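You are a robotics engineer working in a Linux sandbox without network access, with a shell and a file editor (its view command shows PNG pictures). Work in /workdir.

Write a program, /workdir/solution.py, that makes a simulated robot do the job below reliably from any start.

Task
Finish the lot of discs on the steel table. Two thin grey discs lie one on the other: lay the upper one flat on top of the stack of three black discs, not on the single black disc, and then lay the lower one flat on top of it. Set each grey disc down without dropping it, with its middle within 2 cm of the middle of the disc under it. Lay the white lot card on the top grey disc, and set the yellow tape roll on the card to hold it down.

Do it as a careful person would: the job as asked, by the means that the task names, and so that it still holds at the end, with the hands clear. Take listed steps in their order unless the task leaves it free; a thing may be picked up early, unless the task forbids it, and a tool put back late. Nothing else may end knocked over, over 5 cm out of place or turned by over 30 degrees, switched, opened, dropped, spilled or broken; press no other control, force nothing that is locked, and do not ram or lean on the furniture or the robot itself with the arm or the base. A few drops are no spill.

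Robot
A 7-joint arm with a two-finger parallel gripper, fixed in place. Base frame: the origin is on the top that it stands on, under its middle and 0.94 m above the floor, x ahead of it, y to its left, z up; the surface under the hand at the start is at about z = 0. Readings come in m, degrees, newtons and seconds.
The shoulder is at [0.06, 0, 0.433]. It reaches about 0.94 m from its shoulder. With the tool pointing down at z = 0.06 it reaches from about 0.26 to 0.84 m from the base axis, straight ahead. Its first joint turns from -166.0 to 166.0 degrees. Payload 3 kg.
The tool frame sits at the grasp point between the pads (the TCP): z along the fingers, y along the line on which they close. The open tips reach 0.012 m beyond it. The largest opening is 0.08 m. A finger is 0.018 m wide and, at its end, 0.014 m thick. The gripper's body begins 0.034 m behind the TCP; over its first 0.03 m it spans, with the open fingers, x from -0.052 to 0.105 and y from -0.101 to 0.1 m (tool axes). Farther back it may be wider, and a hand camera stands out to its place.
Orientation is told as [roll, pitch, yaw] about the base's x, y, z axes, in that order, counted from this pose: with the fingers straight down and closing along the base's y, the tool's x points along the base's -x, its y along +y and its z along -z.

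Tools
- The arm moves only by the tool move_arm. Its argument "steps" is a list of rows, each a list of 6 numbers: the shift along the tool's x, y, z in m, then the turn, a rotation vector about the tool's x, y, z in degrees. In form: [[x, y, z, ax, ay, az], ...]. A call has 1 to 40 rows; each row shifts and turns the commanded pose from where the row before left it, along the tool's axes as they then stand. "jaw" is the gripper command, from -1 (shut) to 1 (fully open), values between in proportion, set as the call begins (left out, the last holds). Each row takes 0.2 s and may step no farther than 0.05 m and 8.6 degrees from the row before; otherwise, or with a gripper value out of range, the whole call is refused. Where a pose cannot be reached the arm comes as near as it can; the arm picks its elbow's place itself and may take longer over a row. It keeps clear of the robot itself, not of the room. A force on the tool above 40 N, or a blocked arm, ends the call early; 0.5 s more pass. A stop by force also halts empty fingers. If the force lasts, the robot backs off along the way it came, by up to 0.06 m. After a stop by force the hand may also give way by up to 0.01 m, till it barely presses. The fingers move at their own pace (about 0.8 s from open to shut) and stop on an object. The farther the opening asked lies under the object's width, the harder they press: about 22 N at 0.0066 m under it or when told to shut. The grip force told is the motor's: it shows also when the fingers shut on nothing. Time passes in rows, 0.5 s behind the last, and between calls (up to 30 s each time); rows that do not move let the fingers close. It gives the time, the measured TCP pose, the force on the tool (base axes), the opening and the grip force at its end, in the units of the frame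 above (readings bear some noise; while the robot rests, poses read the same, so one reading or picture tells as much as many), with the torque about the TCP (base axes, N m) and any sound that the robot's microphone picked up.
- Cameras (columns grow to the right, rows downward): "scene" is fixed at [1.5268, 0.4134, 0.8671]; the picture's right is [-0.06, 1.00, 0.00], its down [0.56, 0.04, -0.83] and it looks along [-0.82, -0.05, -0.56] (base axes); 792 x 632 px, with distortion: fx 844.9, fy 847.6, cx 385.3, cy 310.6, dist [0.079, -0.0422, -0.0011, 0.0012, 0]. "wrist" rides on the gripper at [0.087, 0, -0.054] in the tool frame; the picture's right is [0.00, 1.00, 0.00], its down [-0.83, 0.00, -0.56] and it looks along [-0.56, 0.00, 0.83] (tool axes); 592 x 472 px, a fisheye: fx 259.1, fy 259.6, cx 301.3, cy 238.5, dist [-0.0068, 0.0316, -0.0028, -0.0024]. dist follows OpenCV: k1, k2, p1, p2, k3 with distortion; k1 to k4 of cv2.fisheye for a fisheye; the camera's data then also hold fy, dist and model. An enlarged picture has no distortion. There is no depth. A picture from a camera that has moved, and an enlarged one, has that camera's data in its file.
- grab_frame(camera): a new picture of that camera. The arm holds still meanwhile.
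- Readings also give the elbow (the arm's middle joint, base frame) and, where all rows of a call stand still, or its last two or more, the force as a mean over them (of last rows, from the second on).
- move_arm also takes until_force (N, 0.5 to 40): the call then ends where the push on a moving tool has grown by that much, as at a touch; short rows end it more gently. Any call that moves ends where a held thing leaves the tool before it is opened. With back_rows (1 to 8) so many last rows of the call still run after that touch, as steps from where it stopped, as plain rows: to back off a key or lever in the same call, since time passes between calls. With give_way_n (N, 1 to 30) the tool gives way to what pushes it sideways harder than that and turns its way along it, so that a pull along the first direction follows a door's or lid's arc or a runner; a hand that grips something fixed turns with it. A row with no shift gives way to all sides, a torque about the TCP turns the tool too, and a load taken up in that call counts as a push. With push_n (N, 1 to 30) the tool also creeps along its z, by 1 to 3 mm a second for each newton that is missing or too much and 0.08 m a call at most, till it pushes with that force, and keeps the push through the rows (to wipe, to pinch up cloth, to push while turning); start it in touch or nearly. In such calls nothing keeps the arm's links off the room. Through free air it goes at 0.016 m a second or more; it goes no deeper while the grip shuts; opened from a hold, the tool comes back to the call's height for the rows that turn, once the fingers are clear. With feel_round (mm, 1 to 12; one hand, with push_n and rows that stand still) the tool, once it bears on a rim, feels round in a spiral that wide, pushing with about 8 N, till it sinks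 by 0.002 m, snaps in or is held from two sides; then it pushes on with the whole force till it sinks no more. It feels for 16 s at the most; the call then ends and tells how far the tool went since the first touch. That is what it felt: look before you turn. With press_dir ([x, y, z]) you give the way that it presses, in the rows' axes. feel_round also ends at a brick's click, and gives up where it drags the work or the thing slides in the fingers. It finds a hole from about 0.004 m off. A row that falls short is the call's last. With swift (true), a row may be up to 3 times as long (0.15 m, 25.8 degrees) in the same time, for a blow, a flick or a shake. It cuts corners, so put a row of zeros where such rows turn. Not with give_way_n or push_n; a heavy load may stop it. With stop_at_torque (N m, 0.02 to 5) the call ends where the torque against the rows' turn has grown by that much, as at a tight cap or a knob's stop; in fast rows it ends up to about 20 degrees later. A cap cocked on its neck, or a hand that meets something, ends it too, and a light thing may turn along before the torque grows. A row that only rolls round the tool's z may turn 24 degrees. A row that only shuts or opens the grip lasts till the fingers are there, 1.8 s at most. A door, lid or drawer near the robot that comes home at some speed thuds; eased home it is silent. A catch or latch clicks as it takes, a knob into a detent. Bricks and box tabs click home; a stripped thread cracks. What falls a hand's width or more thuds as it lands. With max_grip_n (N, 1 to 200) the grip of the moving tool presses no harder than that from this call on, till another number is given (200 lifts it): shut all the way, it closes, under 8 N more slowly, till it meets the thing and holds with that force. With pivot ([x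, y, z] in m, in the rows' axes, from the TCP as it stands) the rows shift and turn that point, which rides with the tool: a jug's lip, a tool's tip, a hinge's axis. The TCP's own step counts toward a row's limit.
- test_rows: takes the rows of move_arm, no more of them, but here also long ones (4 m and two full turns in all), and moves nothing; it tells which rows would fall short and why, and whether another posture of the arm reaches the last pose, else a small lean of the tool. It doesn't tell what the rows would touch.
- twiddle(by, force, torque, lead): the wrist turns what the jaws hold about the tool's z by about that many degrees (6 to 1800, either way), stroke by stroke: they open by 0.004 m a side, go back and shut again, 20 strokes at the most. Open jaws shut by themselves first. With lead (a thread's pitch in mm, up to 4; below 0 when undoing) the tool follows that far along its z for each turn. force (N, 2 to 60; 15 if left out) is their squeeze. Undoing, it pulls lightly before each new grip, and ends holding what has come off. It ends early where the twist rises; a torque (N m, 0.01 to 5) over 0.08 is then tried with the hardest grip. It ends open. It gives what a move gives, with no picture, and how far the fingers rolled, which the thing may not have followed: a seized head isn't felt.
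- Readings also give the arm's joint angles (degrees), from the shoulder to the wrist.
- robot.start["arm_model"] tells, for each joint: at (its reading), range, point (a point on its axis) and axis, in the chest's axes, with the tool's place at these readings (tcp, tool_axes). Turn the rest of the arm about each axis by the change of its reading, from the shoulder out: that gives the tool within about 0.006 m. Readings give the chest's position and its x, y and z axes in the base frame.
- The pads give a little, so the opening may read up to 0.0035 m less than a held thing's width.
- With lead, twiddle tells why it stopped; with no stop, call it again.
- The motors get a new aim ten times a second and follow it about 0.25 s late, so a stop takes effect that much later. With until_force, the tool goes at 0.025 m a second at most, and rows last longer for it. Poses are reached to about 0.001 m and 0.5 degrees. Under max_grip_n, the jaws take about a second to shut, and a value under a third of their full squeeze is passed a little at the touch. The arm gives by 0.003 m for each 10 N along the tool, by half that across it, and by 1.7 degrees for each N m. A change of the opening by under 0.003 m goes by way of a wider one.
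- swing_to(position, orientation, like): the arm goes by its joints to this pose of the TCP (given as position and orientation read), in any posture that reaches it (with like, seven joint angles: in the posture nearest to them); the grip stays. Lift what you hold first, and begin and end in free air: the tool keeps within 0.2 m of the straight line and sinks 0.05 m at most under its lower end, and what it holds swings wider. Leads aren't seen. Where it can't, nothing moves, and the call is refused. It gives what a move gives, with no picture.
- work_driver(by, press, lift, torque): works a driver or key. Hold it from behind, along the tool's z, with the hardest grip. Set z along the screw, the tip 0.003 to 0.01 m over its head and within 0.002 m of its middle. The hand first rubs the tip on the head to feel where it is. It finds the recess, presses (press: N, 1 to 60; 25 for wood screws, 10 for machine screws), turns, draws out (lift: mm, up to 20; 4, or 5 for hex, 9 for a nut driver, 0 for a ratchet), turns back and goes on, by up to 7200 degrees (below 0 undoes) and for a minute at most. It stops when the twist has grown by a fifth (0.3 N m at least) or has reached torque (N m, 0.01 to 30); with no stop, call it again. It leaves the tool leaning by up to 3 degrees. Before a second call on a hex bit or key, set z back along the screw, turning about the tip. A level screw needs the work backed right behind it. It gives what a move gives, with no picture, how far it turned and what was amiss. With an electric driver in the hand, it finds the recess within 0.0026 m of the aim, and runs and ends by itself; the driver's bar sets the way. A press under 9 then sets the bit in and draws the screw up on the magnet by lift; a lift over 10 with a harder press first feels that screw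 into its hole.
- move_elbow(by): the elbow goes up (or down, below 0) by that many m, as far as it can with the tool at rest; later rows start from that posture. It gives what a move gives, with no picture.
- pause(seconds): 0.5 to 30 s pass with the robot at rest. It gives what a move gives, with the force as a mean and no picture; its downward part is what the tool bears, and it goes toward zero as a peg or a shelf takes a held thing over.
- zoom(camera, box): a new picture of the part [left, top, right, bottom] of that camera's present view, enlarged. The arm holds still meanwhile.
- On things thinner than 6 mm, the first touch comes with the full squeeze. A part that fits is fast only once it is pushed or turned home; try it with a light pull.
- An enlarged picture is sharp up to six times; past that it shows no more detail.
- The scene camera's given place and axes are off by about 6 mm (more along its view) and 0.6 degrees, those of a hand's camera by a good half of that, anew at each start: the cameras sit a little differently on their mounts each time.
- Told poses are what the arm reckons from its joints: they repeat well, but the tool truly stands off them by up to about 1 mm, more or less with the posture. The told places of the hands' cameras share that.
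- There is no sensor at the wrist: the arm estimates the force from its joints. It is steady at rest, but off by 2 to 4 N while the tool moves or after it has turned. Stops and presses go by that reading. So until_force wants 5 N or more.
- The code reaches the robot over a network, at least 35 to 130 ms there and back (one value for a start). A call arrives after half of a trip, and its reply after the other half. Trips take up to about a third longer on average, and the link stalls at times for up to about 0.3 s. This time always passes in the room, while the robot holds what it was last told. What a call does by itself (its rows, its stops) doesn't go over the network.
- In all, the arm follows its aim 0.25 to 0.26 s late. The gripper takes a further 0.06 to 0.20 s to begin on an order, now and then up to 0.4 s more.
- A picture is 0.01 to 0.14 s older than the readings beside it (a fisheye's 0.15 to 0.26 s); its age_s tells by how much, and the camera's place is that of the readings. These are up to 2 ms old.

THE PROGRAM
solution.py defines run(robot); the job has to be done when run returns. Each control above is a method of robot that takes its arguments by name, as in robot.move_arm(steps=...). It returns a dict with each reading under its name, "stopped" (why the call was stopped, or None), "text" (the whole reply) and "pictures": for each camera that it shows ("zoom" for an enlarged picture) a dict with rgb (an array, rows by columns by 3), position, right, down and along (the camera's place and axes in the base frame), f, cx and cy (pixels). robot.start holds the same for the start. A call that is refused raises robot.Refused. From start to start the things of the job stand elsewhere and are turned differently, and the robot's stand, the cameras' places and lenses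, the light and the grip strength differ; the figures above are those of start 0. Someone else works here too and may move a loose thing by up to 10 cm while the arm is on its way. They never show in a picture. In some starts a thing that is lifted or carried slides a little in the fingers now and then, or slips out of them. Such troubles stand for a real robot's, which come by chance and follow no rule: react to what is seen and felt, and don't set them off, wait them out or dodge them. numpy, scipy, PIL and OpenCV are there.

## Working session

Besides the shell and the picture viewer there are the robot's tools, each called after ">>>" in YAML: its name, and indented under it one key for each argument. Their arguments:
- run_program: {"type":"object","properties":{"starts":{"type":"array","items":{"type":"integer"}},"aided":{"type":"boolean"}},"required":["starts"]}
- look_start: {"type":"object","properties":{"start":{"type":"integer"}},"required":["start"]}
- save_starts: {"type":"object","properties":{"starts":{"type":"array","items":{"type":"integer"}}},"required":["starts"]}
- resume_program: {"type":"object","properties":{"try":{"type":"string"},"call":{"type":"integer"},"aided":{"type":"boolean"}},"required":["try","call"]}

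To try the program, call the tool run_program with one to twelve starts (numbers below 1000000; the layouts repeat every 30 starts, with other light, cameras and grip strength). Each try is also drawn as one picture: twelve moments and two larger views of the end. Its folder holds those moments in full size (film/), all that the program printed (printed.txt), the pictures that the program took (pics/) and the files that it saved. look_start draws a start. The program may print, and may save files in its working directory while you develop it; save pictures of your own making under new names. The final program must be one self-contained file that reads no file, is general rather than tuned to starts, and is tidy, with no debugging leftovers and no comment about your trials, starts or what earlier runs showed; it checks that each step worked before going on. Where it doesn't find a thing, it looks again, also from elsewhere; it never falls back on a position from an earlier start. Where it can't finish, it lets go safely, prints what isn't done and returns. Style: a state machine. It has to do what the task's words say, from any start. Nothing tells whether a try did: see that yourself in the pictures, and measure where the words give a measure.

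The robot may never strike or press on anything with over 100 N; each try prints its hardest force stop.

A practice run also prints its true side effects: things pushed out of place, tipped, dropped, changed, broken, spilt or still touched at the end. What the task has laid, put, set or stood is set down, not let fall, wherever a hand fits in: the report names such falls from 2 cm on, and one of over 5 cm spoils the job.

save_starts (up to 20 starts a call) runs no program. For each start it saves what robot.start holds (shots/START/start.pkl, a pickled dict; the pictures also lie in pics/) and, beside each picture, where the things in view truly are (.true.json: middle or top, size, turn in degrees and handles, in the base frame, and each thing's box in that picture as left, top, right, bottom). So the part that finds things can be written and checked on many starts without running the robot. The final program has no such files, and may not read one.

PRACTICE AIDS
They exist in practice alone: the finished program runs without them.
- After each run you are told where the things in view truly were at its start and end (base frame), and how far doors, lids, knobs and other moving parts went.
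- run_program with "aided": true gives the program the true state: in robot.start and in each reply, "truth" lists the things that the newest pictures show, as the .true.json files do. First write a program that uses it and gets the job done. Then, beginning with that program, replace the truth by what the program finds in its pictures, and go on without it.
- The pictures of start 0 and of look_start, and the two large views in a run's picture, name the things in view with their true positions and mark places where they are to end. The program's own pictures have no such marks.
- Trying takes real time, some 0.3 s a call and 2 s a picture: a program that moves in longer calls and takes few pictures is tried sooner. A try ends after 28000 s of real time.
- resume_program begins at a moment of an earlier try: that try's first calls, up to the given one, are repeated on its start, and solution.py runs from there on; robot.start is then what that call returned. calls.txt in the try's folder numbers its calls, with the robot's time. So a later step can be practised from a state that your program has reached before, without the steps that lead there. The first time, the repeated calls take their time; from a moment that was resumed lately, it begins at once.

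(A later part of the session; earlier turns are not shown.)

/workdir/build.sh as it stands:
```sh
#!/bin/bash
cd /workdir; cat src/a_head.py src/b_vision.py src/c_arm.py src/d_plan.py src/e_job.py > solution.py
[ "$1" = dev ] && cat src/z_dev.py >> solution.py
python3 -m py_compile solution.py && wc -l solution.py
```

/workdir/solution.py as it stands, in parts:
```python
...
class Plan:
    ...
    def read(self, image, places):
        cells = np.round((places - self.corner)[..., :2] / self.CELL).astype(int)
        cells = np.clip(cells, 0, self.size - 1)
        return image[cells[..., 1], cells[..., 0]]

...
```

>>> run_program:
  starts: [1032,2033,3034,4035,5036,6037,7038,8039,9040,10041,11042,12043]

```text
start 1032: the program ran to its end; ended at 319 s after 171 calls; force stops 0; side effects: none; picture: runs/020_start1032/film.png
truly, at the start (base frame, m): thin grey disc middle [0.325, 0.354, 0.02], turned -135.0 degrees; black disc middle [0.781, 0.357, 0.05], turned -125.0 degrees; thin grey disc middle [0.361, 0.304, 0.007], turned -135.0 degrees; index card middle [0.6, 0.66, 0.001], turned 117.0 degrees; tape roll middle [0.53, 0.564, 0.02], turned 48.0 degrees
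truly, at the end (base frame, m): thin grey disc middle [0.781, 0.357, 0.067], turned 86.0 degrees; black disc middle [0.781, 0.357, 0.05], turned -125.0 degrees; thin grey disc middle [0.781, 0.358, 0.08], turned 26.0 degrees; index card middle [0.753, 0.342, 0.087], turned 56.0 degrees; tape roll middle [0.753, 0.342, 0.108], turned 20.0 degrees; marker quill middle [0.562, -0.004, 0.223], slid to -0.0 (shut 0.0, open 0.055); black disc middle [0.782, 0.355, 0.03], turned -125.0 degrees; black disc middle [0.779, 0.359, 0.01], turned -127.0 degrees
truly, parts that move: marker quill slides from 0 (shut) to 55 (open) mm: -0 at the start, -0 to -0 on the way, -0 at the end; marker head turns from -100 (shut) to 100 (open) degrees: 0 at the start, 0 to 0 on the way, 0 at the end
TAKE: the tape roll is no longer where it was seen
The lot is finished.

start 2033: the program ran to its end; ended at 218 s after 118 calls; force stops 0; side effects: none; picture: runs/020_start2033/film.png
truly, at the start (base frame, m): thin grey disc middle [0.255, 0.283, 0.02], turned -135.0 degrees; black disc middle [0.711, 0.286, 0.05], turned -125.0 degrees; thin grey disc middle [0.29, 0.233, 0.007], turned -135.0 degrees; index card middle [0.552, 0.624, 0.001], turned -137.0 degrees; tape roll middle [0.481, 0.339, 0.02], turned -135.0 degrees; marker quill middle [0.491, -0.074, 0.223], slid to -0.0 (shut 0.0, open 0.055); black disc middle [0.711, 0.284, 0.03], turned -125.0 degrees; black disc middle [0.708, 0.288, 0.01], turned -127.0 degrees
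truly, at the end (base frame, m): thin grey disc middle [0.712, 0.287, 0.067], turned -156.0 degrees; black disc middle [0.711, 0.286, 0.05], turned -125.0 degrees; thin grey disc middle [0.713, 0.287, 0.08], turned -156.0 degrees; index card middle [0.715, 0.289, 0.087], turned -171.0 degrees; tape roll middle [0.714, 0.29, 0.108], turned -156.0 degrees; marker quill middle [0.491, -0.074, 0.223], slid to -0.0 (shut 0.0, open 0.055); black disc middle [0.711, 0.284, 0.03], turned -125.0 degrees; black disc middle [0.708, 0.288, 0.01], turned -127.0 degrees
truly, parts that move: marker quill slides from 0 (shut) to 55 (open) mm: -0 at the start, -0 to -0 on the way, -0 at the end; marker head turns from -100 (shut) to 100 (open) degrees: 0 at the start, 0 to 0 on the way, 0 at the end
The lot is finished.

start 3034: the program ran to its end; ended at 223 s after 118 calls; force stops 0; side effects: none; picture: runs/020_start3034/film.png
truly, at the start (base frame, m): thin grey disc middle [0.29, 0.318, 0.02], turned -135.0 degrees; black disc middle [0.746, 0.322, 0.05], turned -125.0 degrees; thin grey disc middle [0.325, 0.269, 0.007], turned -135.0 degrees; index card middle [0.527, 0.558, 0.001], turned 40.0 degrees; tape roll middle [0.491, 0.426, 0.02], turned -84.0 degrees
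truly, at the end (base frame, m): thin grey disc middle [0.747, 0.321, 0.067], turned 175.0 degrees; black disc middle [0.746, 0.322, 0.05], turned -125.0 degrees; thin grey disc middle [0.748, 0.321, 0.08], turned -155.0 degrees; index card middle [0.748, 0.321, 0.087], turned 10.0 degrees; tape roll middle [0.747, 0.319, 0.108], turned -103.0 degrees; marker quill middle [0.527, -0.039, 0.223], slid to -0.0 (shut 0.0, open 0.055); black disc middle [0.746, 0.319, 0.03], turned -125.0 degrees; black disc middle [0.744, 0.324, 0.01], turned -127.0 degrees; marker head middle [0.437, -0.129, 0.304], turned to 0.0 degrees (shut -100.0, open 100.0)
truly, parts that move: marker quill slides from 0 (shut) to 55 (open) mm: -0 at the start, -0 to -0 on the way, -0 at the end; marker head turns from -100 (shut) to 100 (open) degrees: 0 at the start, 0 to 0 on the way, 0 at the end
The lot is finished.

start 4035: the program ran to its end; ended at 207 s after 117 calls; force stops 0; side effects: none; picture: runs/020_start4035/film.png
truly, at the start (base frame, m): thin grey disc middle [0.254, 0.283, 0.02], turned -135.0 degrees; black disc middle [0.711, 0.287, 0.05], turned -125.0 degrees; thin grey disc middle [0.29, 0.233, 0.007], turned -135.0 degrees; index card middle [0.49, 0.61, 0.001], turned 112.0 degrees; tape roll middle [0.476, 0.38, 0.02], turned -37.0 degrees; black disc middle [0.711, 0.284, 0.03], turned -125.0 degrees; black disc middle [0.708, 0.288, 0.01], turned -127.0 degrees; marker quill middle [0.491, -0.074, 0.223], slid to -0.0 (shut 0.0, open 0.055); air valve middle [0.714, 0.007, 0.023], turned -115.0 degrees; marker head middle [0.402, -0.164, 0.304], turned to 0.0 degrees (shut -100.0, open 100.0)
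truly, at the end (base frame, m): thin grey disc middle [0.712, 0.287, 0.067], turned -156.0 degrees; black disc middle [0.711, 0.287, 0.05], turned -125.0 degrees; thin grey disc middle [0.714, 0.287, 0.08], turned -156.0 degrees; index card middle [0.712, 0.284, 0.087], turned 83.0 degrees; tape roll middle [0.712, 0.285, 0.108], turned -58.0 degrees; marker quill middle [0.491, -0.074, 0.223], slid to -0.0 (shut 0.0, open 0.055); black disc middle [0.711, 0.284, 0.03], turned -125.0 degrees; black disc middle [0.708, 0.288, 0.01], turned -127.0 degrees; marker head middle [0.402, -0.164, 0.304], turned to 0.0 degrees (shut -100.0, open 100.0)
truly, parts that move: marker quill slides from 0 (shut) to 55 (open) mm: -0 at the start, -0 to -0 on the way, -0 at the end; marker head turns from -100 (shut) to 100 (open) degrees: 0 at the start, 0 to 0 on the way, 0 at the end
The lot is finished.

start 5036: the program ran to its end; ended at 300 s after 159 calls; force stops 0; side effects: none; picture: runs/020_start5036/film.png
truly, at the start (base frame, m): thin grey disc middle [0.325, 0.354, 0.02], turned -135.0 degrees; black disc middle [0.781, 0.357, 0.05], turned -125.0 degrees; thin grey disc middle [0.361, 0.304, 0.007], turned -135.0 degrees; index card middle [0.633, 0.617, 0.001], turned -25.0 degrees; tape roll middle [0.543, 0.519, 0.02], turned -46.0 degrees
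truly, at the end (base frame, m): thin grey disc middle [0.781, 0.357, 0.067], turned 86.0 degrees; black disc middle [0.781, 0.357, 0.05], turned -125.0 degrees; thin grey disc middle [0.779, 0.358, 0.08], turned -93.0 degrees; index card middle [0.754, 0.346, 0.087], turned -34.0 degrees; tape roll middle [0.754, 0.345, 0.108], turned -63.0 degrees; marker quill middle [0.562, -0.004, 0.223], slid to -0.0 (shut 0.0, open 0.055); black disc middle [0.782, 0.355, 0.03], turned -125.0 degrees; black disc middle [0.779, 0.359, 0.01], turned -127.0 degrees
truly, parts that move: marker quill slides from 0 (shut) to 55 (open) mm: -0 at the start, -0 to -0 on the way, -0 at the end; marker head turns from -100 (shut) to 100 (open) degrees: 0 at the start, 0 to 0 on the way, 0 at the end
The lot is finished.

start 6037: the program ran to its end; ended at 215 s after 118 calls; force stops 0; side effects: none; picture: runs/020_start6037/film.png
truly, at the start (base frame, m): thin grey disc middle [0.29, 0.318, 0.02], turned -135.0 degrees; black disc middle [0.746, 0.322, 0.05], turned -125.0 degrees; thin grey disc middle [0.325, 0.269, 0.007], turned -135.0 degrees; index card middle [0.544, 0.578, 0.001], turned -2.0 degrees; tape roll middle [0.503, 0.424, 0.02], turned -139.0 degrees
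truly, at the end (base frame, m): thin grey disc middle [0.747, 0.322, 0.067], turned 175.0 degrees; black disc middle [0.746, 0.322, 0.05], turned -125.0 degrees; thin grey disc middle [0.747, 0.323, 0.08], turned -155.0 degrees; index card middle [0.749, 0.325, 0.087], turned -34.0 degrees; tape roll middle [0.749, 0.326, 0.108], turned -159.0 degrees; marker quill middle [0.527, -0.039, 0.223], slid to -0.0 (shut 0.0, open 0.055); black disc middle [0.746, 0.319, 0.03], turned -125.0 degrees; black disc middle [0.744, 0.324, 0.01], turned -127.0 degrees
truly, parts that move: marker quill slides from 0 (shut) to 55 (open) mm: -0 at the start, -0 to -0 on the way, -0 at the end; marker head turns from -100 (shut) to 100 (open) degrees: 0 at the start, 0 to 0 on the way, 0 at the end
The lot is finished.

start 7038: the program ran to its end; ended at 259 s after 144 calls; force stops 0; side effects: none; picture: runs/020_start7038/film.png
truly, at the start (base frame, m): thin grey disc middle [0.325, 0.354, 0.02], turned -135.0 degrees; black disc middle [0.781, 0.357, 0.05], turned -125.0 degrees; thin grey disc middle [0.361, 0.304, 0.007], turned -135.0 degrees; index card middle [0.6, 0.588, 0.001], turned 133.0 degrees; tape roll middle [0.56, 0.199, 0.02], turned -154.0 degrees; marker quill middle [0.562, -0.004, 0.223], slid to -0.0 (shut 0.0, open 0.055)
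truly, at the end (base frame, m): thin grey disc middle [0.781, 0.357, 0.067], turned 86.0 degrees; black disc middle [0.781, 0.357, 0.05], turned -125.0 degrees; thin grey disc middle [0.782, 0.356, 0.08], turned -94.0 degrees; index card middle [0.756, 0.34, 0.087], turned 101.0 degrees; tape roll middle [0.756, 0.34, 0.108], turned -143.0 degrees; marker quill middle [0.562, -0.004, 0.223], slid to -0.0 (shut 0.0, open 0.055); black disc middle [0.782, 0.355, 0.03], turned -125.0 degrees; black disc middle [0.779, 0.359, 0.01], turned -127.0 degrees; marker head middle [0.472, -0.093, 0.304], turned to 0.0 degrees (shut -100.0, open 100.0)
truly, parts that move: marker quill slides from 0 (shut) to 55 (open) mm: -0 at the start, -0 to -0 on the way, -0 at the end; marker head turns from -100 (shut) to 100 (open) degrees: 0 at the start, 0 to 0 on the way, 0 at the end
DRAG: the lot card is no longer where it was seen
The lot is finished.

start 8039: the program ran to its end; ended at 216 s after 117 calls; force stops 0; side effects: none; picture: runs/020_start8039/film.png
truly, at the start (base frame, m): thin grey disc middle [0.29, 0.318, 0.02], turned -135.0 degrees; black disc middle [0.746, 0.322, 0.05], turned -125.0 degrees; thin grey disc middle [0.325, 0.269, 0.007], turned -135.0 degrees; index card middle [0.502, 0.586, 0.001], turned -24.0 degrees; tape roll middle [0.461, 0.458, 0.02], turned 142.0 degrees; marker quill middle [0.527, -0.039, 0.223], slid to -0.0 (shut 0.0, open 0.055); air valve middle [0.75, 0.043, 0.023], turned -115.0 degrees; marker head middle [0.437, -0.129, 0.304], turned to 0.0 degrees (shut -100.0, open 100.0); black disc middle [0.746, 0.319, 0.03], turned -125.0 degrees; black disc middle [0.744, 0.324, 0.01], turned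 -127.0 degrees; black disc middle [1.004, 0.071, 0.01], turned -105.0 degrees
truly, at the end (base frame, m): thin grey disc middle [0.747, 0.321, 0.067], turned 175.0 degrees; black disc middle [0.746, 0.322, 0.05], turned -125.0 degrees; thin grey disc middle [0.748, 0.322, 0.08], turned -155.0 degrees; index card middle [0.75, 0.322, 0.087], turned -49.0 degrees; tape roll middle [0.75, 0.322, 0.108], turned 122.0 degrees; marker quill middle [0.527, -0.039, 0.223], slid to -0.0 (shut 0.0, open 0.055); black disc middle [0.746, 0.319, 0.03], turned -125.0 degrees; black disc middle [0.744, 0.324, 0.01], turned -127.0 degrees
truly, parts that move: marker quill slides from 0 (shut) to 55 (open) mm: -0 at the start, -0 to -0 on the way, -0 at the end; marker head turns from -100 (shut) to 100 (open) degrees: 0 at the start, 0 to 0 on the way, 0 at the end
The lot is finished.

start 9040: the program ran to its end; ended at 216 s after 118 calls; force stops 0; side effects: none; picture: runs/020_start9040/film.png
truly, at the start (base frame, m): thin grey disc middle [0.325, 0.354, 0.02], turned -135.0 degrees; black disc middle [0.781, 0.357, 0.05], turned -125.0 degrees; thin grey disc middle [0.361, 0.304, 0.007], turned -135.0 degrees; index card middle [0.515, 0.61, 0.001], turned 82.0 degrees; tape roll middle [0.566, 0.497, 0.02], turned -136.0 degrees; marker quill middle [0.562, -0.004, 0.223], slid to -0.0 (shut 0.0, open 0.055); marker head middle [0.472, -0.093, 0.304], turned to 0.0 degrees (shut -100.0, open 100.0); marker pilot tube middle [0.497, -0.069, 0.45]; air valve middle [0.785, 0.078, 0.023], turned -115.0 degrees; black disc middle [0.782, 0.355, 0.03], turned -125.0 degrees; black disc middle [0.779, 0.359, 0.01], turned -127.0 degrees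; air valve middle [0.163, -0.064, 0.023], turned -165.0 degrees
truly, at the end (base frame, m): thin grey disc middle [0.781, 0.357, 0.067], turned 86.0 degrees; black disc middle [0.781, 0.357, 0.05], turned -125.0 degrees; thin grey disc middle [0.779, 0.357, 0.08], turned 26.0 degrees; index card middle [0.754, 0.344, 0.087], turned 57.0 degrees; tape roll middle [0.754, 0.346, 0.108], turned -155.0 degrees; marker quill middle [0.562, -0.004, 0.223], slid to -0.0 (shut 0.0, open 0.055); black disc middle [0.782, 0.355, 0.03], turned -125.0 degrees; black disc middle [0.779, 0.359, 0.01], turned -127.0 degrees
truly, parts that move: marker quill slides from 0 (shut) to 55 (open) mm: -0 at the start, -0 to -0 on the way, -0 at the end; marker head turns from -100 (shut) to 100 (open) degrees: 0 at the start, 0 to 0 on the way, 0 at the end
The lot is finished.

start 10041: the program ran to its end; ended at 215 s after 118 calls; force stops 0; side effects: none; picture: runs/020_start10041/film.png
truly, at the start (base frame, m): thin grey disc middle [0.29, 0.318, 0.02], turned -135.0 degrees; black disc middle [0.746, 0.322, 0.05], turned -125.0 degrees; thin grey disc middle [0.325, 0.269, 0.007], turned -135.0 degrees; index card middle [0.442, 0.496, 0.001], turned 41.0 degrees; tape roll middle [0.498, 0.615, 0.02], turned 82.0 degrees; marker quill middle [0.527, -0.039, 0.223], slid to -0.0 (shut 0.0, open 0.055); black disc middle [0.746, 0.319, 0.03], turned -125.0 degrees; black disc middle [0.744, 0.324, 0.01], turned -127.0 degrees; marker head middle [0.437, -0.129, 0.304], turned to 0.0 degrees (shut -100.0, open 100.0); air valve middle [0.75, 0.043, 0.023], turned -115.0 degrees; marker pilot tube middle [0.461, -0.104, 0.45]
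truly, at the end (base frame, m): thin grey disc middle [0.747, 0.323, 0.067], turned 175.0 degrees; black disc middle [0.746, 0.322, 0.05], turned -125.0 degrees; thin grey disc middle [0.748, 0.325, 0.08], turned -155.0 degrees; index card middle [0.746, 0.325, 0.087], turned 10.0 degrees; tape roll middle [0.747, 0.324, 0.108], turned 48.0 degrees; marker quill middle [0.527, -0.039, 0.223], slid to -0.0 (shut 0.0, open 0.055); black disc middle [0.746, 0.319, 0.03], turned -125.0 degrees; black disc middle [0.744, 0.324, 0.01], turned -127.0 degrees
truly, parts that move: marker quill slides from 0 (shut) to 55 (open) mm: -0 at the start, -0 to -0 on the way, -0 at the end; marker head turns from -100 (shut) to 100 (open) degrees: 0 at the start, 0 to 0 on the way, 0 at the end
The lot is finished.

start 11042: the program ran to its end; ended at 209 s after 118 calls; force stops 0; side effects: none; picture: runs/020_start11042/film.png
truly, at the start (base frame, m): thin grey disc middle [0.255, 0.283, 0.02], turned -135.0 degrees; black disc middle [0.711, 0.286, 0.05], turned -125.0 degrees; thin grey disc middle [0.29, 0.233, 0.007], turned -135.0 degrees; index card middle [0.528, 0.515, 0.001], turned -100.0 degrees; tape roll middle [0.366, 0.502, 0.02], turned -36.0 degrees
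truly, at the end (base frame, m): thin grey disc middle [0.712, 0.288, 0.067], turned -156.0 degrees; black disc middle [0.711, 0.286, 0.05], turned -125.0 degrees; thin grey disc middle [0.714, 0.289, 0.08], turned -156.0 degrees; index card middle [0.714, 0.288, 0.087], turned -126.0 degrees; tape roll middle [0.713, 0.288, 0.108], turned -73.0 degrees; marker quill middle [0.491, -0.074, 0.223], slid to -0.0 (shut 0.0, open 0.055); black disc middle [0.711, 0.284, 0.03], turned -125.0 degrees; black disc middle [0.708, 0.288, 0.01], turned -127.0 degrees
truly, parts that move: marker quill slides from 0 (shut) to 55 (open) mm: -0 at the start, -0 to -0 on the way, -0 at the end; marker head turns from -100 (shut) to 100 (open) degrees: 0 at the start, 0 to 0 on the way, 0 at the end
The lot is finished.

start 12043: the program ran to its end; ended at 251 s after 135 calls; force stops 0; side effects: none; picture: runs/020_start12043/film.png
truly, at the start (base frame, m): thin grey disc middle [0.29, 0.318, 0.02], turned -135.0 degrees; black disc middle [0.746, 0.322, 0.05], turned -125.0 degrees; thin grey disc middle [0.325, 0.269, 0.007], turned -135.0 degrees; index card middle [0.576, 0.648, 0.001], turned 148.0 degrees; tape roll middle [0.54, 0.163, 0.02], turned -60.0 degrees; marker quill middle [0.527, -0.039, 0.223], slid to -0.0 (shut 0.0, open 0.055); black disc middle [0.746, 0.319, 0.03], turned -125.0 degrees; black disc middle [0.744, 0.324, 0.01], turned -127.0 degrees; marker head middle [0.437, -0.129, 0.304], turned to 0.0 degrees (shut -100.0, open 100.0)
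truly, at the end (base frame, m): thin grey disc middle [0.747, 0.322, 0.067], turned 175.0 degrees; black disc middle [0.746, 0.322, 0.05], turned -125.0 degrees; thin grey disc middle [0.748, 0.322, 0.08], turned 115.0 degrees; index card middle [0.749, 0.321, 0.087], turned 115.0 degrees; tape roll middle [0.748, 0.322, 0.108], turned -50.0 degrees; marker quill middle [0.527, -0.039, 0.223], slid to -0.0 (shut 0.0, open 0.055); black disc middle [0.746, 0.319, 0.03], turned -125.0 degrees; black disc middle [0.744, 0.324, 0.01], turned -127.0 degrees
truly, parts that move: marker quill slides from 0 (shut) to 55 (open) mm: -0 at the start, -0 to -0 on the way, -0 at the end; marker head turns from -100 (shut) to 100 (open) degrees: 0 at the start, 0 to 0 on the way, 0 at the end
The lot is finished.
```

View /workdir/runs/020_start1032/film.png

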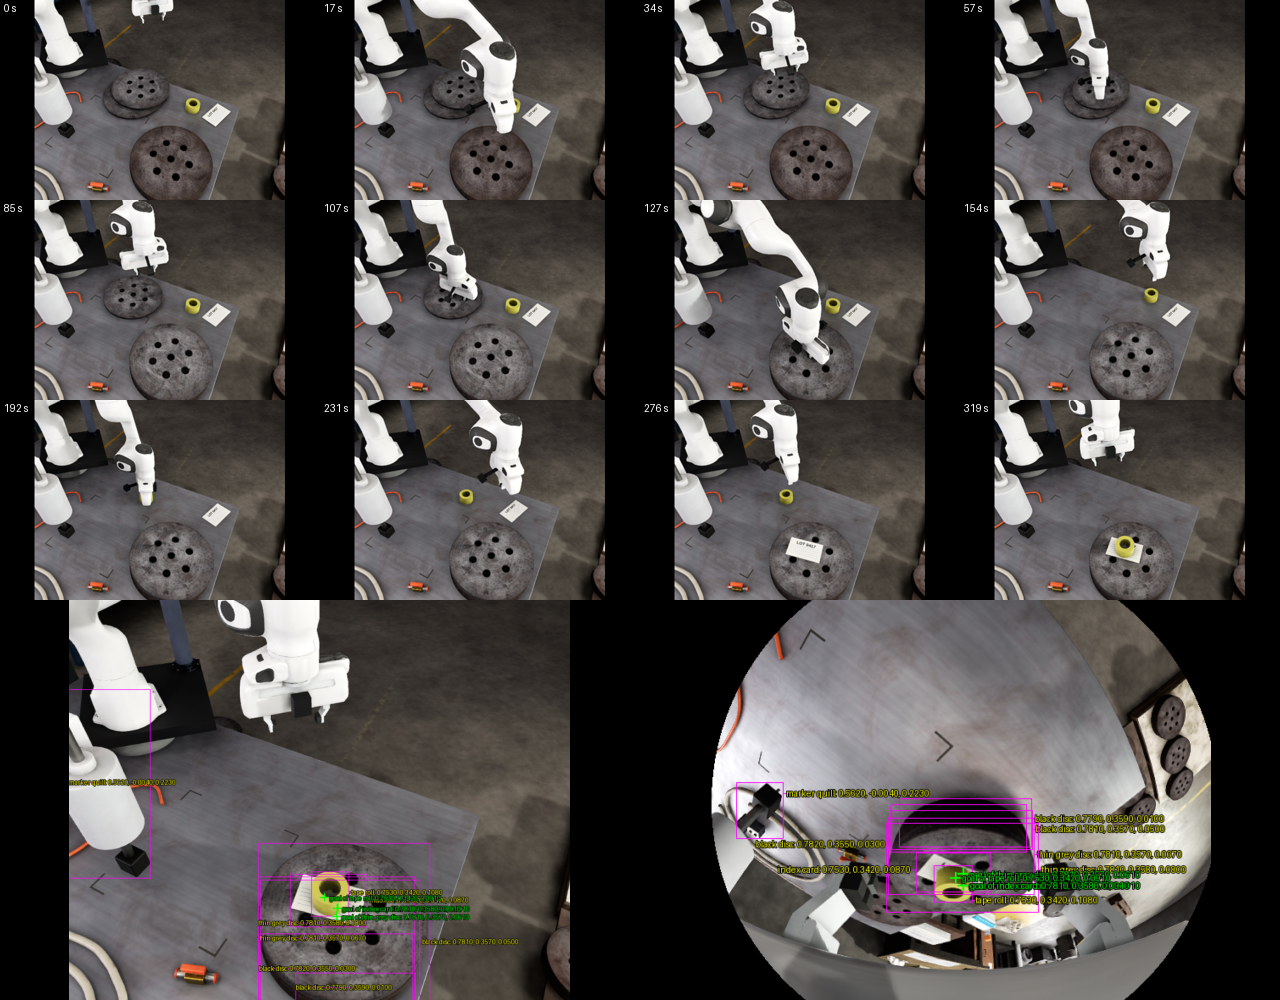

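```bash
cd /workdir; python3 - <<'EOF'
s=open('src/c_arm.py').read(); open('src/c_arm.py','w').write('\n'+s.lstrip('\n'))
for f in ('a_head','b_vision','c_arm','d_plan','e_job'):
    s=open(f'src/{f}.py').read()
    s=s.rstrip('\n')+'\n'
    if f!='a_head': s='\n\n'+s.lstrip('\n')
    open(f'src/{f}.py','w').write(s)
EOF
./build.sh; grep -n -B3 -A2 '^# -----' solution.py | cut -c1-100; grep -nE "open\(|import |start [0-9]|trial|truth|debug" solution.py
```

```text
1332 solution.py
53-UP = np.array([0.0, 0.0, 1.0])
54-
55-
56:# ---------------------------------------------------------------------------------- geometry
57-
58-def heading(angle):
--
155-    return [start.toward(end, (k + 1) / count) for k in range(count)]
156-
157-
158:# ------------------------------------------------------------------------------------ vision
159-
160-HOLES = np.vstack([np.zeros(3), HOLE_PITCH * heading(np.arange(0.0, 360.0, 60.0))])
--
530-    return fit.x[:6], Pose(fit.x[6:9], fit.x[9]), 0.3 * np.abs(fit.fun[:-7]).mean()
531-
532-
533:# ------------------------------------------------------------------------------------- robot
534-
535-class Setback(Exception):
--
713-        return view
714-
715-
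716:# ------------------------------------------------------------------------------------ things
717-
718-@dataclass(frozen=True)
--
838-                yield Grip(by_wall, 2 * wall - FINGER_THICK, 0.016, cost + 0.06)
839-
840-
841:# ---------------------------------------------------------------------------------- planning
842-
843-def box_grid(*spans):
--
988-        return [low, out, out.at(height)]
989-
990-
991:# --------------------------------------------------------------------------------------- job
992-
993-class State(Enum):
10:from dataclasses import dataclass, field, replace
11:from enum import Enum, auto
12:from itertools import product
14:import cv2
15:import numpy as np
16:from scipy.ndimage import gaussian_filter1d, maximum_filter
17:from scipy.optimize import least_squares
18:from scipy.spatial import ConvexHull
19:from scipy.spatial.transform import Rotation
```

>>> run_program:
  starts: [30000,60001,90003,120005,150006,180008,210009,240011,270014,300016,330017,360019]

```text
start 30000: the program ran to its end; ended at 327 s after 170 calls; force stops 0; side effects: none; picture: runs/021_start30000/film.png
truly, at the start (base frame, m): thin grey disc middle [0.29, 0.318, 0.02], turned -135.0 degrees; black disc middle [0.746, 0.322, 0.05], turned -125.0 degrees; thin grey disc middle [0.325, 0.269, 0.007], turned -135.0 degrees; index card middle [0.641, 0.598, 0.001], turned -50.0 degrees; tape roll middle [0.499, 0.571, 0.02], turned 146.0 degrees
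truly, at the end (base frame, m): thin grey disc middle [0.747, 0.321, 0.067], turned 175.0 degrees; black disc middle [0.746, 0.322, 0.05], turned -125.0 degrees; thin grey disc middle [0.747, 0.322, 0.08], turned -155.0 degrees; index card middle [0.747, 0.324, 0.087], turned -65.0 degrees; tape roll middle [0.747, 0.322, 0.108], turned 115.0 degrees; marker quill middle [0.527, -0.039, 0.223], slid to -0.0 (shut 0.0, open 0.055); black disc middle [0.746, 0.319, 0.03], turned -125.0 degrees; black disc middle [0.744, 0.324, 0.01], turned -127.0 degrees
truly, parts that move: marker quill slides from 0 (shut) to 55 (open) mm: -0 at the start, -0 to -0 on the way, -0 at the end; marker head turns from -100 (shut) to 100 (open) degrees: 0 at the start, 0 to 0 on the way, 0 at the end
TAKE: the tape roll is no longer where it was seen
The lot is finished.

start 60001: the program ran to its end; ended at 339 s after 176 calls; force stops 0; side effects: none; picture: runs/021_start60001/film.png
truly, at the start (base frame, m): thin grey disc middle [0.48, 0.02, 0.02], turned 180.0 degrees; black disc middle [0.805, -0.3, 0.05], turned -170.0 degrees; thin grey disc middle [0.47, -0.04, 0.007], turned 180.0 degrees; index card middle [0.919, 0.061, 0.001], turned -72.0 degrees; tape roll middle [0.815, -0.044, 0.02], turned 178.0 degrees; marker quill middle [0.395, -0.4, 0.223], slid to -0.0 (shut 0.0, open 0.055); marker head middle [0.268, -0.4, 0.304], turned to 0.0 degrees (shut -100.0, open 100.0)
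truly, at the end (base frame, m): thin grey disc middle [0.803, -0.299, 0.067], turned 38.0 degrees; black disc middle [0.805, -0.3, 0.05], turned -170.0 degrees; thin grey disc middle [0.802, -0.298, 0.08], turned -22.0 degrees; index card middle [0.779, -0.289, 0.087], turned -97.0 degrees; tape roll middle [0.779, -0.289, 0.108], turned 153.0 degrees; marker quill middle [0.395, -0.4, 0.223], slid to -0.0 (shut 0.0, open 0.055); black disc middle [0.803, -0.302, 0.03], turned -170.0 degrees; marker head middle [0.268, -0.4, 0.304], turned to 0.0 degrees (shut -100.0, open 100.0); black disc middle [0.804, -0.297, 0.01], turned -172.0 degrees
truly, parts that move: marker quill slides from 0 (shut) to 55 (open) mm: -0 at the start, -0 to -0 on the way, -0 at the end; marker head turns from -100 (shut) to 100 (open) degrees: 0 at the start, 0 to 0 on the way, 0 at the end
The lot is finished.

start 90003: the program ran to its end; ended at 215 s after 117 calls; force stops 0; side effects: none; picture: runs/021_start90003/film.png
truly, at the start (base frame, m): thin grey disc middle [0.29, 0.318, 0.02], turned -135.0 degrees; black disc middle [0.746, 0.322, 0.05], turned -125.0 degrees; thin grey disc middle [0.325, 0.269, 0.007], turned -135.0 degrees; index card middle [0.448, 0.525, 0.001], turned -161.0 degrees; tape roll middle [0.516, 0.375, 0.02], turned -135.0 degrees; marker quill middle [0.527, -0.039, 0.223], slid to -0.0 (shut 0.0, open 0.055)
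truly, at the end (base frame, m): thin grey disc middle [0.747, 0.322, 0.067], turned 175.0 degrees; black disc middle [0.746, 0.322, 0.05], turned -125.0 degrees; thin grey disc middle [0.748, 0.323, 0.08], turned -155.0 degrees; index card middle [0.747, 0.323, 0.087], turned 175.0 degrees; tape roll middle [0.745, 0.324, 0.108], turned -155.0 degrees; marker quill middle [0.527, -0.039, 0.223], slid to -0.0 (shut 0.0, open 0.055); black disc middle [0.746, 0.319, 0.03], turned -125.0 degrees; black disc middle [0.744, 0.324, 0.01], turned -127.0 degrees
truly, parts that move: marker quill slides from 0 (shut) to 55 (open) mm: -0 at the start, -0 to -0 on the way, -0 at the end; marker head turns from -100 (shut) to 100 (open) degrees: 0 at the start, 0 to 0 on the way, 0 at the end
The lot is finished.

start 120005: the program ran to its end; ended at 214 s after 118 calls; force stops 0; side effects: none; picture: runs/021_start120005/film.png
truly, at the start (base frame, m): thin grey disc middle [0.29, 0.318, 0.02], turned -135.0 degrees; black disc middle [0.746, 0.322, 0.05], turned -125.0 degrees; thin grey disc middle [0.325, 0.269, 0.007], turned -135.0 degrees; index card middle [0.467, 0.611, 0.001], turned 32.0 degrees; tape roll middle [0.554, 0.456, 0.02], turned 137.0 degrees; marker quill middle [0.527, -0.039, 0.223], slid to -0.0 (shut 0.0, open 0.055); black disc middle [0.746, 0.319, 0.03], turned -125.0 degrees; black disc middle [0.744, 0.324, 0.01], turned -127.0 degrees; marker head middle [0.437, -0.129, 0.304], turned to 0.0 degrees (shut -100.0, open 100.0); marker pilot tube middle [0.461, -0.104, 0.45]; air valve middle [0.75, 0.043, 0.023], turned -115.0 degrees
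truly, at the end (base frame, m): thin grey disc middle [0.747, 0.32, 0.067], turned 175.0 degrees; black disc middle [0.746, 0.322, 0.05], turned -125.0 degrees; thin grey disc middle [0.747, 0.319, 0.08], turned -155.0 degrees; index card middle [0.748, 0.32, 0.087], turned -5.0 degrees; tape roll middle [0.748, 0.321, 0.108], turned 117.0 degrees; marker quill middle [0.527, -0.039, 0.223], slid to -0.0 (shut 0.0, open 0.055); black disc middle [0.746, 0.319, 0.03], turned -125.0 degrees; black disc middle [0.744, 0.324, 0.01], turned -127.0 degrees
truly, parts that move: marker quill slides from 0 (shut) to 55 (open) mm: -0 at the start, -0 to -0 on the way, -0 at the end; marker head turns from -100 (shut) to 100 (open) degrees: 0 at the start, 0 to 0 on the way, 0 at the end
The lot is finished.

start 150006: the program ran to its end; ended at 227 s after 128 calls; force stops 0; side effects: none; picture: runs/021_start150006/film.png
truly, at the start (base frame, m): thin grey disc middle [0.254, 0.283, 0.02], turned -135.0 degrees; black disc middle [0.711, 0.287, 0.05], turned -125.0 degrees; thin grey disc middle [0.29, 0.233, 0.007], turned -135.0 degrees; index card middle [0.465, 0.567, 0.001], turned -109.0 degrees; tape roll middle [0.487, 0.408, 0.02], turned -40.0 degrees; marker quill middle [0.491, -0.074, 0.223], slid to -0.0 (shut 0.0, open 0.055); marker pilot tube middle [0.426, -0.14, 0.45]; marker head middle [0.402, -0.164, 0.304], turned to 0.0 degrees (shut -100.0, open 100.0); black disc middle [0.711, 0.284, 0.03], turned -125.0 degrees; black disc middle [0.708, 0.288, 0.01], turned -127.0 degrees
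truly, at the end (base frame, m): thin grey disc middle [0.712, 0.287, 0.067], turned -156.0 degrees; black disc middle [0.711, 0.287, 0.05], turned -125.0 degrees; thin grey disc middle [0.714, 0.288, 0.08], turned -156.0 degrees; index card middle [0.713, 0.289, 0.087], turned -141.0 degrees; tape roll middle [0.714, 0.289, 0.108], turned -60.0 degrees; marker quill middle [0.491, -0.074, 0.223], slid to -0.0 (shut 0.0, open 0.055); black disc middle [0.711, 0.284, 0.03], turned -125.0 degrees; black disc middle [0.708, 0.288, 0.01], turned -127.0 degrees
truly, parts that move: marker quill slides from 0 (shut) to 55 (open) mm: -0 at the start, -0 to -0 on the way, -0 at the end; marker head turns from -100 (shut) to 100 (open) degrees: 0 at the start, 0 to 0 on the way, 0 at the end
TAKE: the tape roll is no longer where it was seen
The lot is finished.

start 180008: the program ran to its end; ended at 245 s after 133 calls; force stops 0; side effects: none; picture: runs/021_start180008/film.png
truly, at the start (base frame, m): thin grey disc middle [0.254, 0.283, 0.02], turned -135.0 degrees; black disc middle [0.711, 0.287, 0.05], turned -125.0 degrees; thin grey disc middle [0.29, 0.233, 0.007], turned -135.0 degrees; index card middle [0.528, 0.507, 0.001], turned -47.0 degrees; tape roll middle [0.475, 0.376, 0.02], turned -133.0 degrees
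truly, at the end (base frame, m): thin grey disc middle [0.712, 0.287, 0.067], turned -156.0 degrees; black disc middle [0.711, 0.287, 0.05], turned -125.0 degrees; thin grey disc middle [0.714, 0.289, 0.08], turned -156.0 degrees; index card middle [0.714, 0.291, 0.087], turned -66.0 degrees; tape roll middle [0.714, 0.291, 0.108], turned -154.0 degrees; marker quill middle [0.491, -0.074, 0.223], slid to -0.0 (shut 0.0, open 0.055); black disc middle [0.711, 0.284, 0.03], turned -125.0 degrees; black disc middle [0.708, 0.288, 0.01], turned -127.0 degrees
truly, parts that move: marker quill slides from 0 (shut) to 55 (open) mm: -0 at the start, -0 to -0 on the way, -0 at the end; marker head turns from -100 (shut) to 100 (open) degrees: 0 at the start, 0 to 0 on the way, 0 at the end
TAKE: the fingers did not get hold of the lot card
The lot is finished.

start 210009: the program ran to its end; ended at 209 s after 117 calls; force stops 0; side effects: none; picture: runs/021_start210009/film.png
truly, at the start (base frame, m): thin grey disc middle [0.255, 0.283, 0.02], turned -135.0 degrees; black disc middle [0.711, 0.286, 0.05], turned -125.0 degrees; thin grey disc middle [0.29, 0.233, 0.007], turned -135.0 degrees; index card middle [0.403, 0.477, 0.001], turned -26.0 degrees; tape roll middle [0.481, 0.339, 0.02], turned -135.0 degrees
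truly, at the end (base frame, m): thin grey disc middle [0.712, 0.286, 0.067], turned -156.0 degrees; black disc middle [0.711, 0.286, 0.05], turned -125.0 degrees; thin grey disc middle [0.714, 0.286, 0.08], turned -157.0 degrees; index card middle [0.714, 0.283, 0.087], turned -52.0 degrees; tape roll middle [0.712, 0.285, 0.108], turned -156.0 degrees; marker quill middle [0.491, -0.074, 0.223], slid to -0.0 (shut 0.0, open 0.055); black disc middle [0.711, 0.284, 0.03], turned -125.0 degrees; black disc middle [0.708, 0.288, 0.01], turned -127.0 degrees; marker head middle [0.402, -0.164, 0.304], turned to 0.0 degrees (shut -100.0, open 100.0); marker pilot tube middle [0.426, -0.14, 0.45]
truly, parts that move: marker quill slides from 0 (shut) to 55 (open) mm: -0 at the start, -0 to -0 on the way, -0 at the end; marker head turns from -100 (shut) to 100 (open) degrees: 0 at the start, 0 to 0 on the way, 0 at the end
The lot is finished.

start 240011: the program ran to its end; ended at 244 s after 132 calls; force stops 0; side effects: none; picture: runs/021_start240011/film.png
truly, at the start (base frame, m): thin grey disc middle [0.29, 0.318, 0.02], turned -135.0 degrees; black disc middle [0.746, 0.322, 0.05], turned -125.0 degrees; thin grey disc middle [0.325, 0.269, 0.007], turned -135.0 degrees; index card middle [0.597, 0.623, 0.001], turned 9.0 degrees; tape roll middle [0.576, 0.165, 0.02], turned 129.0 degrees
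truly, at the end (base frame, m): thin grey disc middle [0.747, 0.321, 0.067], turned 175.0 degrees; black disc middle [0.746, 0.322, 0.05], turned -125.0 degrees; thin grey disc middle [0.748, 0.32, 0.08], turned -155.0 degrees; index card middle [0.746, 0.319, 0.087], turned -20.0 degrees; tape roll middle [0.746, 0.317, 0.108], turned 139.0 degrees; marker quill middle [0.527, -0.039, 0.223], slid to -0.0 (shut 0.0, open 0.055); black disc middle [0.746, 0.319, 0.03], turned -125.0 degrees; black disc middle [0.744, 0.324, 0.01], turned -127.0 degrees; marker head middle [0.437, -0.129, 0.304], turned to 0.0 degrees (shut -100.0, open 100.0); marker pilot tube middle [0.461, -0.104, 0.45]
truly, parts that move: marker quill slides from 0 (shut) to 55 (open) mm: -0 at the start, -0 to -0 on the way, -0 at the end; marker head turns from -100 (shut) to 100 (open) degrees: 0 at the start, 0 to 0 on the way, 0 at the end
The lot is finished.

start 270014: the program ran to its end; ended at 214 s after 117 calls; force stops 0; side effects: none; picture: runs/021_start270014/film.png
truly, at the start (base frame, m): thin grey disc middle [0.254, 0.283, 0.02], turned -135.0 degrees; black disc middle [0.711, 0.287, 0.05], turned -125.0 degrees; thin grey disc middle [0.29, 0.233, 0.007], turned -135.0 degrees; index card middle [0.484, 0.398, 0.001], turned -135.0 degrees; tape roll middle [0.563, 0.572, 0.02], turned 110.0 degrees; black disc middle [0.711, 0.284, 0.03], turned -125.0 degrees; black disc middle [0.708, 0.288, 0.01], turned -127.0 degrees; marker quill middle [0.491, -0.074, 0.223], slid to -0.0 (shut 0.0, open 0.055)
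truly, at the end (base frame, m): thin grey disc middle [0.713, 0.286, 0.067], turned -156.0 degrees; black disc middle [0.711, 0.287, 0.05], turned -125.0 degrees; thin grey disc middle [0.714, 0.286, 0.08], turned -156.0 degrees; index card middle [0.712, 0.284, 0.087], turned -157.0 degrees; tape roll middle [0.713, 0.284, 0.108], turned 89.0 degrees; marker quill middle [0.491, -0.074, 0.223], slid to -0.0 (shut 0.0, open 0.055); black disc middle [0.711, 0.284, 0.03], turned -125.0 degrees; black disc middle [0.708, 0.288, 0.01], turned -127.0 degrees; marker head middle [0.402, -0.164, 0.304], turned to 0.0 degrees (shut -100.0, open 100.0)
truly, parts that move: marker quill slides from 0 (shut) to 55 (open) mm: -0 at the start, -0 to -0 on the way, -0 at the end; marker head turns from -100 (shut) to 100 (open) degrees: 0 at the start, 0 to 0 on the way, 0 at the end
The lot is finished.

start 300016: the program ran to its end; ended at 245 s after 132 calls; force stops 0; side effects: none; picture: runs/021_start300016/film.png
truly, at the start (base frame, m): thin grey disc middle [0.29, 0.318, 0.02], turned -135.0 degrees; black disc middle [0.746, 0.322, 0.05], turned -125.0 degrees; thin grey disc middle [0.325, 0.269, 0.007], turned -135.0 degrees; index card middle [0.575, 0.64, 0.001], turned -158.0 degrees; tape roll middle [0.558, 0.472, 0.02], turned 14.0 degrees
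truly, at the end (base frame, m): thin grey disc middle [0.748, 0.323, 0.067], turned 175.0 degrees; black disc middle [0.746, 0.322, 0.05], turned -125.0 degrees; thin grey disc middle [0.748, 0.325, 0.08], turned -155.0 degrees; index card middle [0.746, 0.325, 0.087], turned 175.0 degrees; tape roll middle [0.747, 0.326, 0.108], turned -6.0 degrees; marker quill middle [0.527, -0.039, 0.223], slid to -0.0 (shut 0.0, open 0.055); black disc middle [0.746, 0.319, 0.03], turned -125.0 degrees; black disc middle [0.744, 0.324, 0.01], turned -127.0 degrees
truly, parts that move: marker quill slides from 0 (shut) to 55 (open) mm: -0 at the start, -0 to -0 on the way, -0 at the end; marker head turns from -100 (shut) to 100 (open) degrees: 0 at the start, 0 to 0 on the way, 0 at the end
The lot is finished.

start 330017: the program ran to its end; ended at 219 s after 117 calls; force stops 0; side effects: none; picture: runs/021_start330017/film.png
truly, at the start (base frame, m): thin grey disc middle [0.255, 0.283, 0.02], turned -135.0 degrees; black disc middle [0.711, 0.286, 0.05], turned -125.0 degrees; thin grey disc middle [0.29, 0.233, 0.007], turned -135.0 degrees; index card middle [0.479, 0.438, 0.001], turned -162.0 degrees; tape roll middle [0.402, 0.56, 0.02], turned 130.0 degrees
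truly, at the end (base frame, m): thin grey disc middle [0.712, 0.285, 0.067], turned -156.0 degrees; black disc middle [0.711, 0.286, 0.05], turned -125.0 degrees; thin grey disc middle [0.714, 0.286, 0.08], turned -156.0 degrees; index card middle [0.713, 0.285, 0.087], turned 173.0 degrees; tape roll middle [0.713, 0.284, 0.108], turned 93.0 degrees; marker quill middle [0.491, -0.074, 0.223], slid to -0.0 (shut 0.0, open 0.055); black disc middle [0.711, 0.284, 0.03], turned -125.0 degrees; black disc middle [0.708, 0.288, 0.01], turned -127.0 degrees; marker head middle [0.402, -0.164, 0.304], turned to 0.0 degrees (shut -100.0, open 100.0)
truly, parts that move: marker quill slides from 0 (shut) to 55 (open) mm: -0 at the start, -0 to -0 on the way, -0 at the end; marker head turns from -100 (shut) to 100 (open) degrees: 0 at the start, 0 to 0 on the way, 0 at the end
The lot is finished.

start 360019: the program ran to its end; ended at 246 s after 132 calls; force stops 0; side effects: none; picture: runs/021_start360019/film.png
truly, at the start (base frame, m): thin grey disc middle [0.48, 0.02, 0.02], turned -180.0 degrees; black disc middle [0.805, -0.3, 0.05], turned -170.0 degrees; thin grey disc middle [0.47, -0.04, 0.007], turned 180.0 degrees; index card middle [0.908, 0.054, 0.001], turned -170.0 degrees; tape roll middle [0.695, 0.036, 0.02], turned 180.0 degrees; marker quill middle [0.395, -0.4, 0.223], slid to -0.0 (shut 0.0, open 0.055); marker head middle [0.268, -0.4, 0.304], turned to 0.0 degrees (shut -100.0, open 100.0)
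truly, at the end (base frame, m): thin grey disc middle [0.804, -0.3, 0.067], turned 38.0 degrees; black disc middle [0.805, -0.3, 0.05], turned -170.0 degrees; thin grey disc middle [0.804, -0.301, 0.08], turned -142.0 degrees; index card middle [0.779, -0.291, 0.087], turned 158.0 degrees; tape roll middle [0.779, -0.291, 0.108], turned 158.0 degrees; marker quill middle [0.395, -0.4, 0.223], slid to -0.0 (shut 0.0, open 0.055); black disc middle [0.804, -0.302, 0.03], turned -170.0 degrees; marker head middle [0.268, -0.4, 0.304], turned to 0.0 degrees (shut -100.0, open 100.0); black disc middle [0.805, -0.297, 0.01], turned -172.0 degrees
truly, parts that move: marker quill slides from 0 (shut) to 55 (open) mm: -0 at the start, -0 to -0 on the way, -0 at the end; marker head turns from -100 (shut) to 100 (open) degrees: 0 at the start, 0 to 0 on the way, 0 at the end
The lot is finished.
```

```bash
cd /workdir; cat runs/021_start180008/printed.txt; wc -l runs/021_start180008/calls.txt; sed -n 78,112p runs/021_start180008/calls.txt | cut -c1-220; ls runs/021_start180008/pics | grep png | tr '\n' ' '
```

```text
TAKE: the fingers did not get hold of the lot card
The lot is finished.
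133 runs/021_start180008/calls.txt
78 139.8 s move_arm
79 143.2 s move_arm
80 148.8 s move_arm
81 149.6 s move_arm
82 151.2 s move_arm
83 152.8 s move_arm
84 154.6 s move_arm
85 156.3 s swing_to
86 157.4 s pause
87 157.5 s grab_frame
88 161.5 s swing_to
89 162.3 s move_arm
90 164.7 s move_arm
91 165.8 s pause
92 165.9 s grab_frame
93 166.8 s move_arm
94 169.8 s move_arm
95 173.4 s move_arm
96 174.6 s move_arm
97 175.9 s move_arm
98 179.5 s move_arm
99 183.5 s move_arm
100 185.1 s move_arm
101 188.5 s move_arm
102 189.5 s move_arm
103 191.1 s move_arm
104 192.1 s move_arm
105 193.2 s pause
106 193.3 s grab_frame
107 194.3 s move_arm
108 198.4 s swing_to
109 199.6 s pause
110 199.7 s grab_frame
111 204.0 s swing_to
112 204.8 s move_arm
000_scene.png 000_wrist.png 005_wrist.png 008_wrist.png 013_wrist.png 017_wrist.png 022_wrist.png 025_wrist.png 030_wrist.png 036_wrist.png 056_wrist.png 061_wrist.png 067_wrist.png 086_wrist.png 090_wrist.png 096_wrist.png 110_wrist.png 116_wrist.png 132_wrist.png 137_wrist.png 142_wrist.png 160_wrist.png 162_wrist.png 
```

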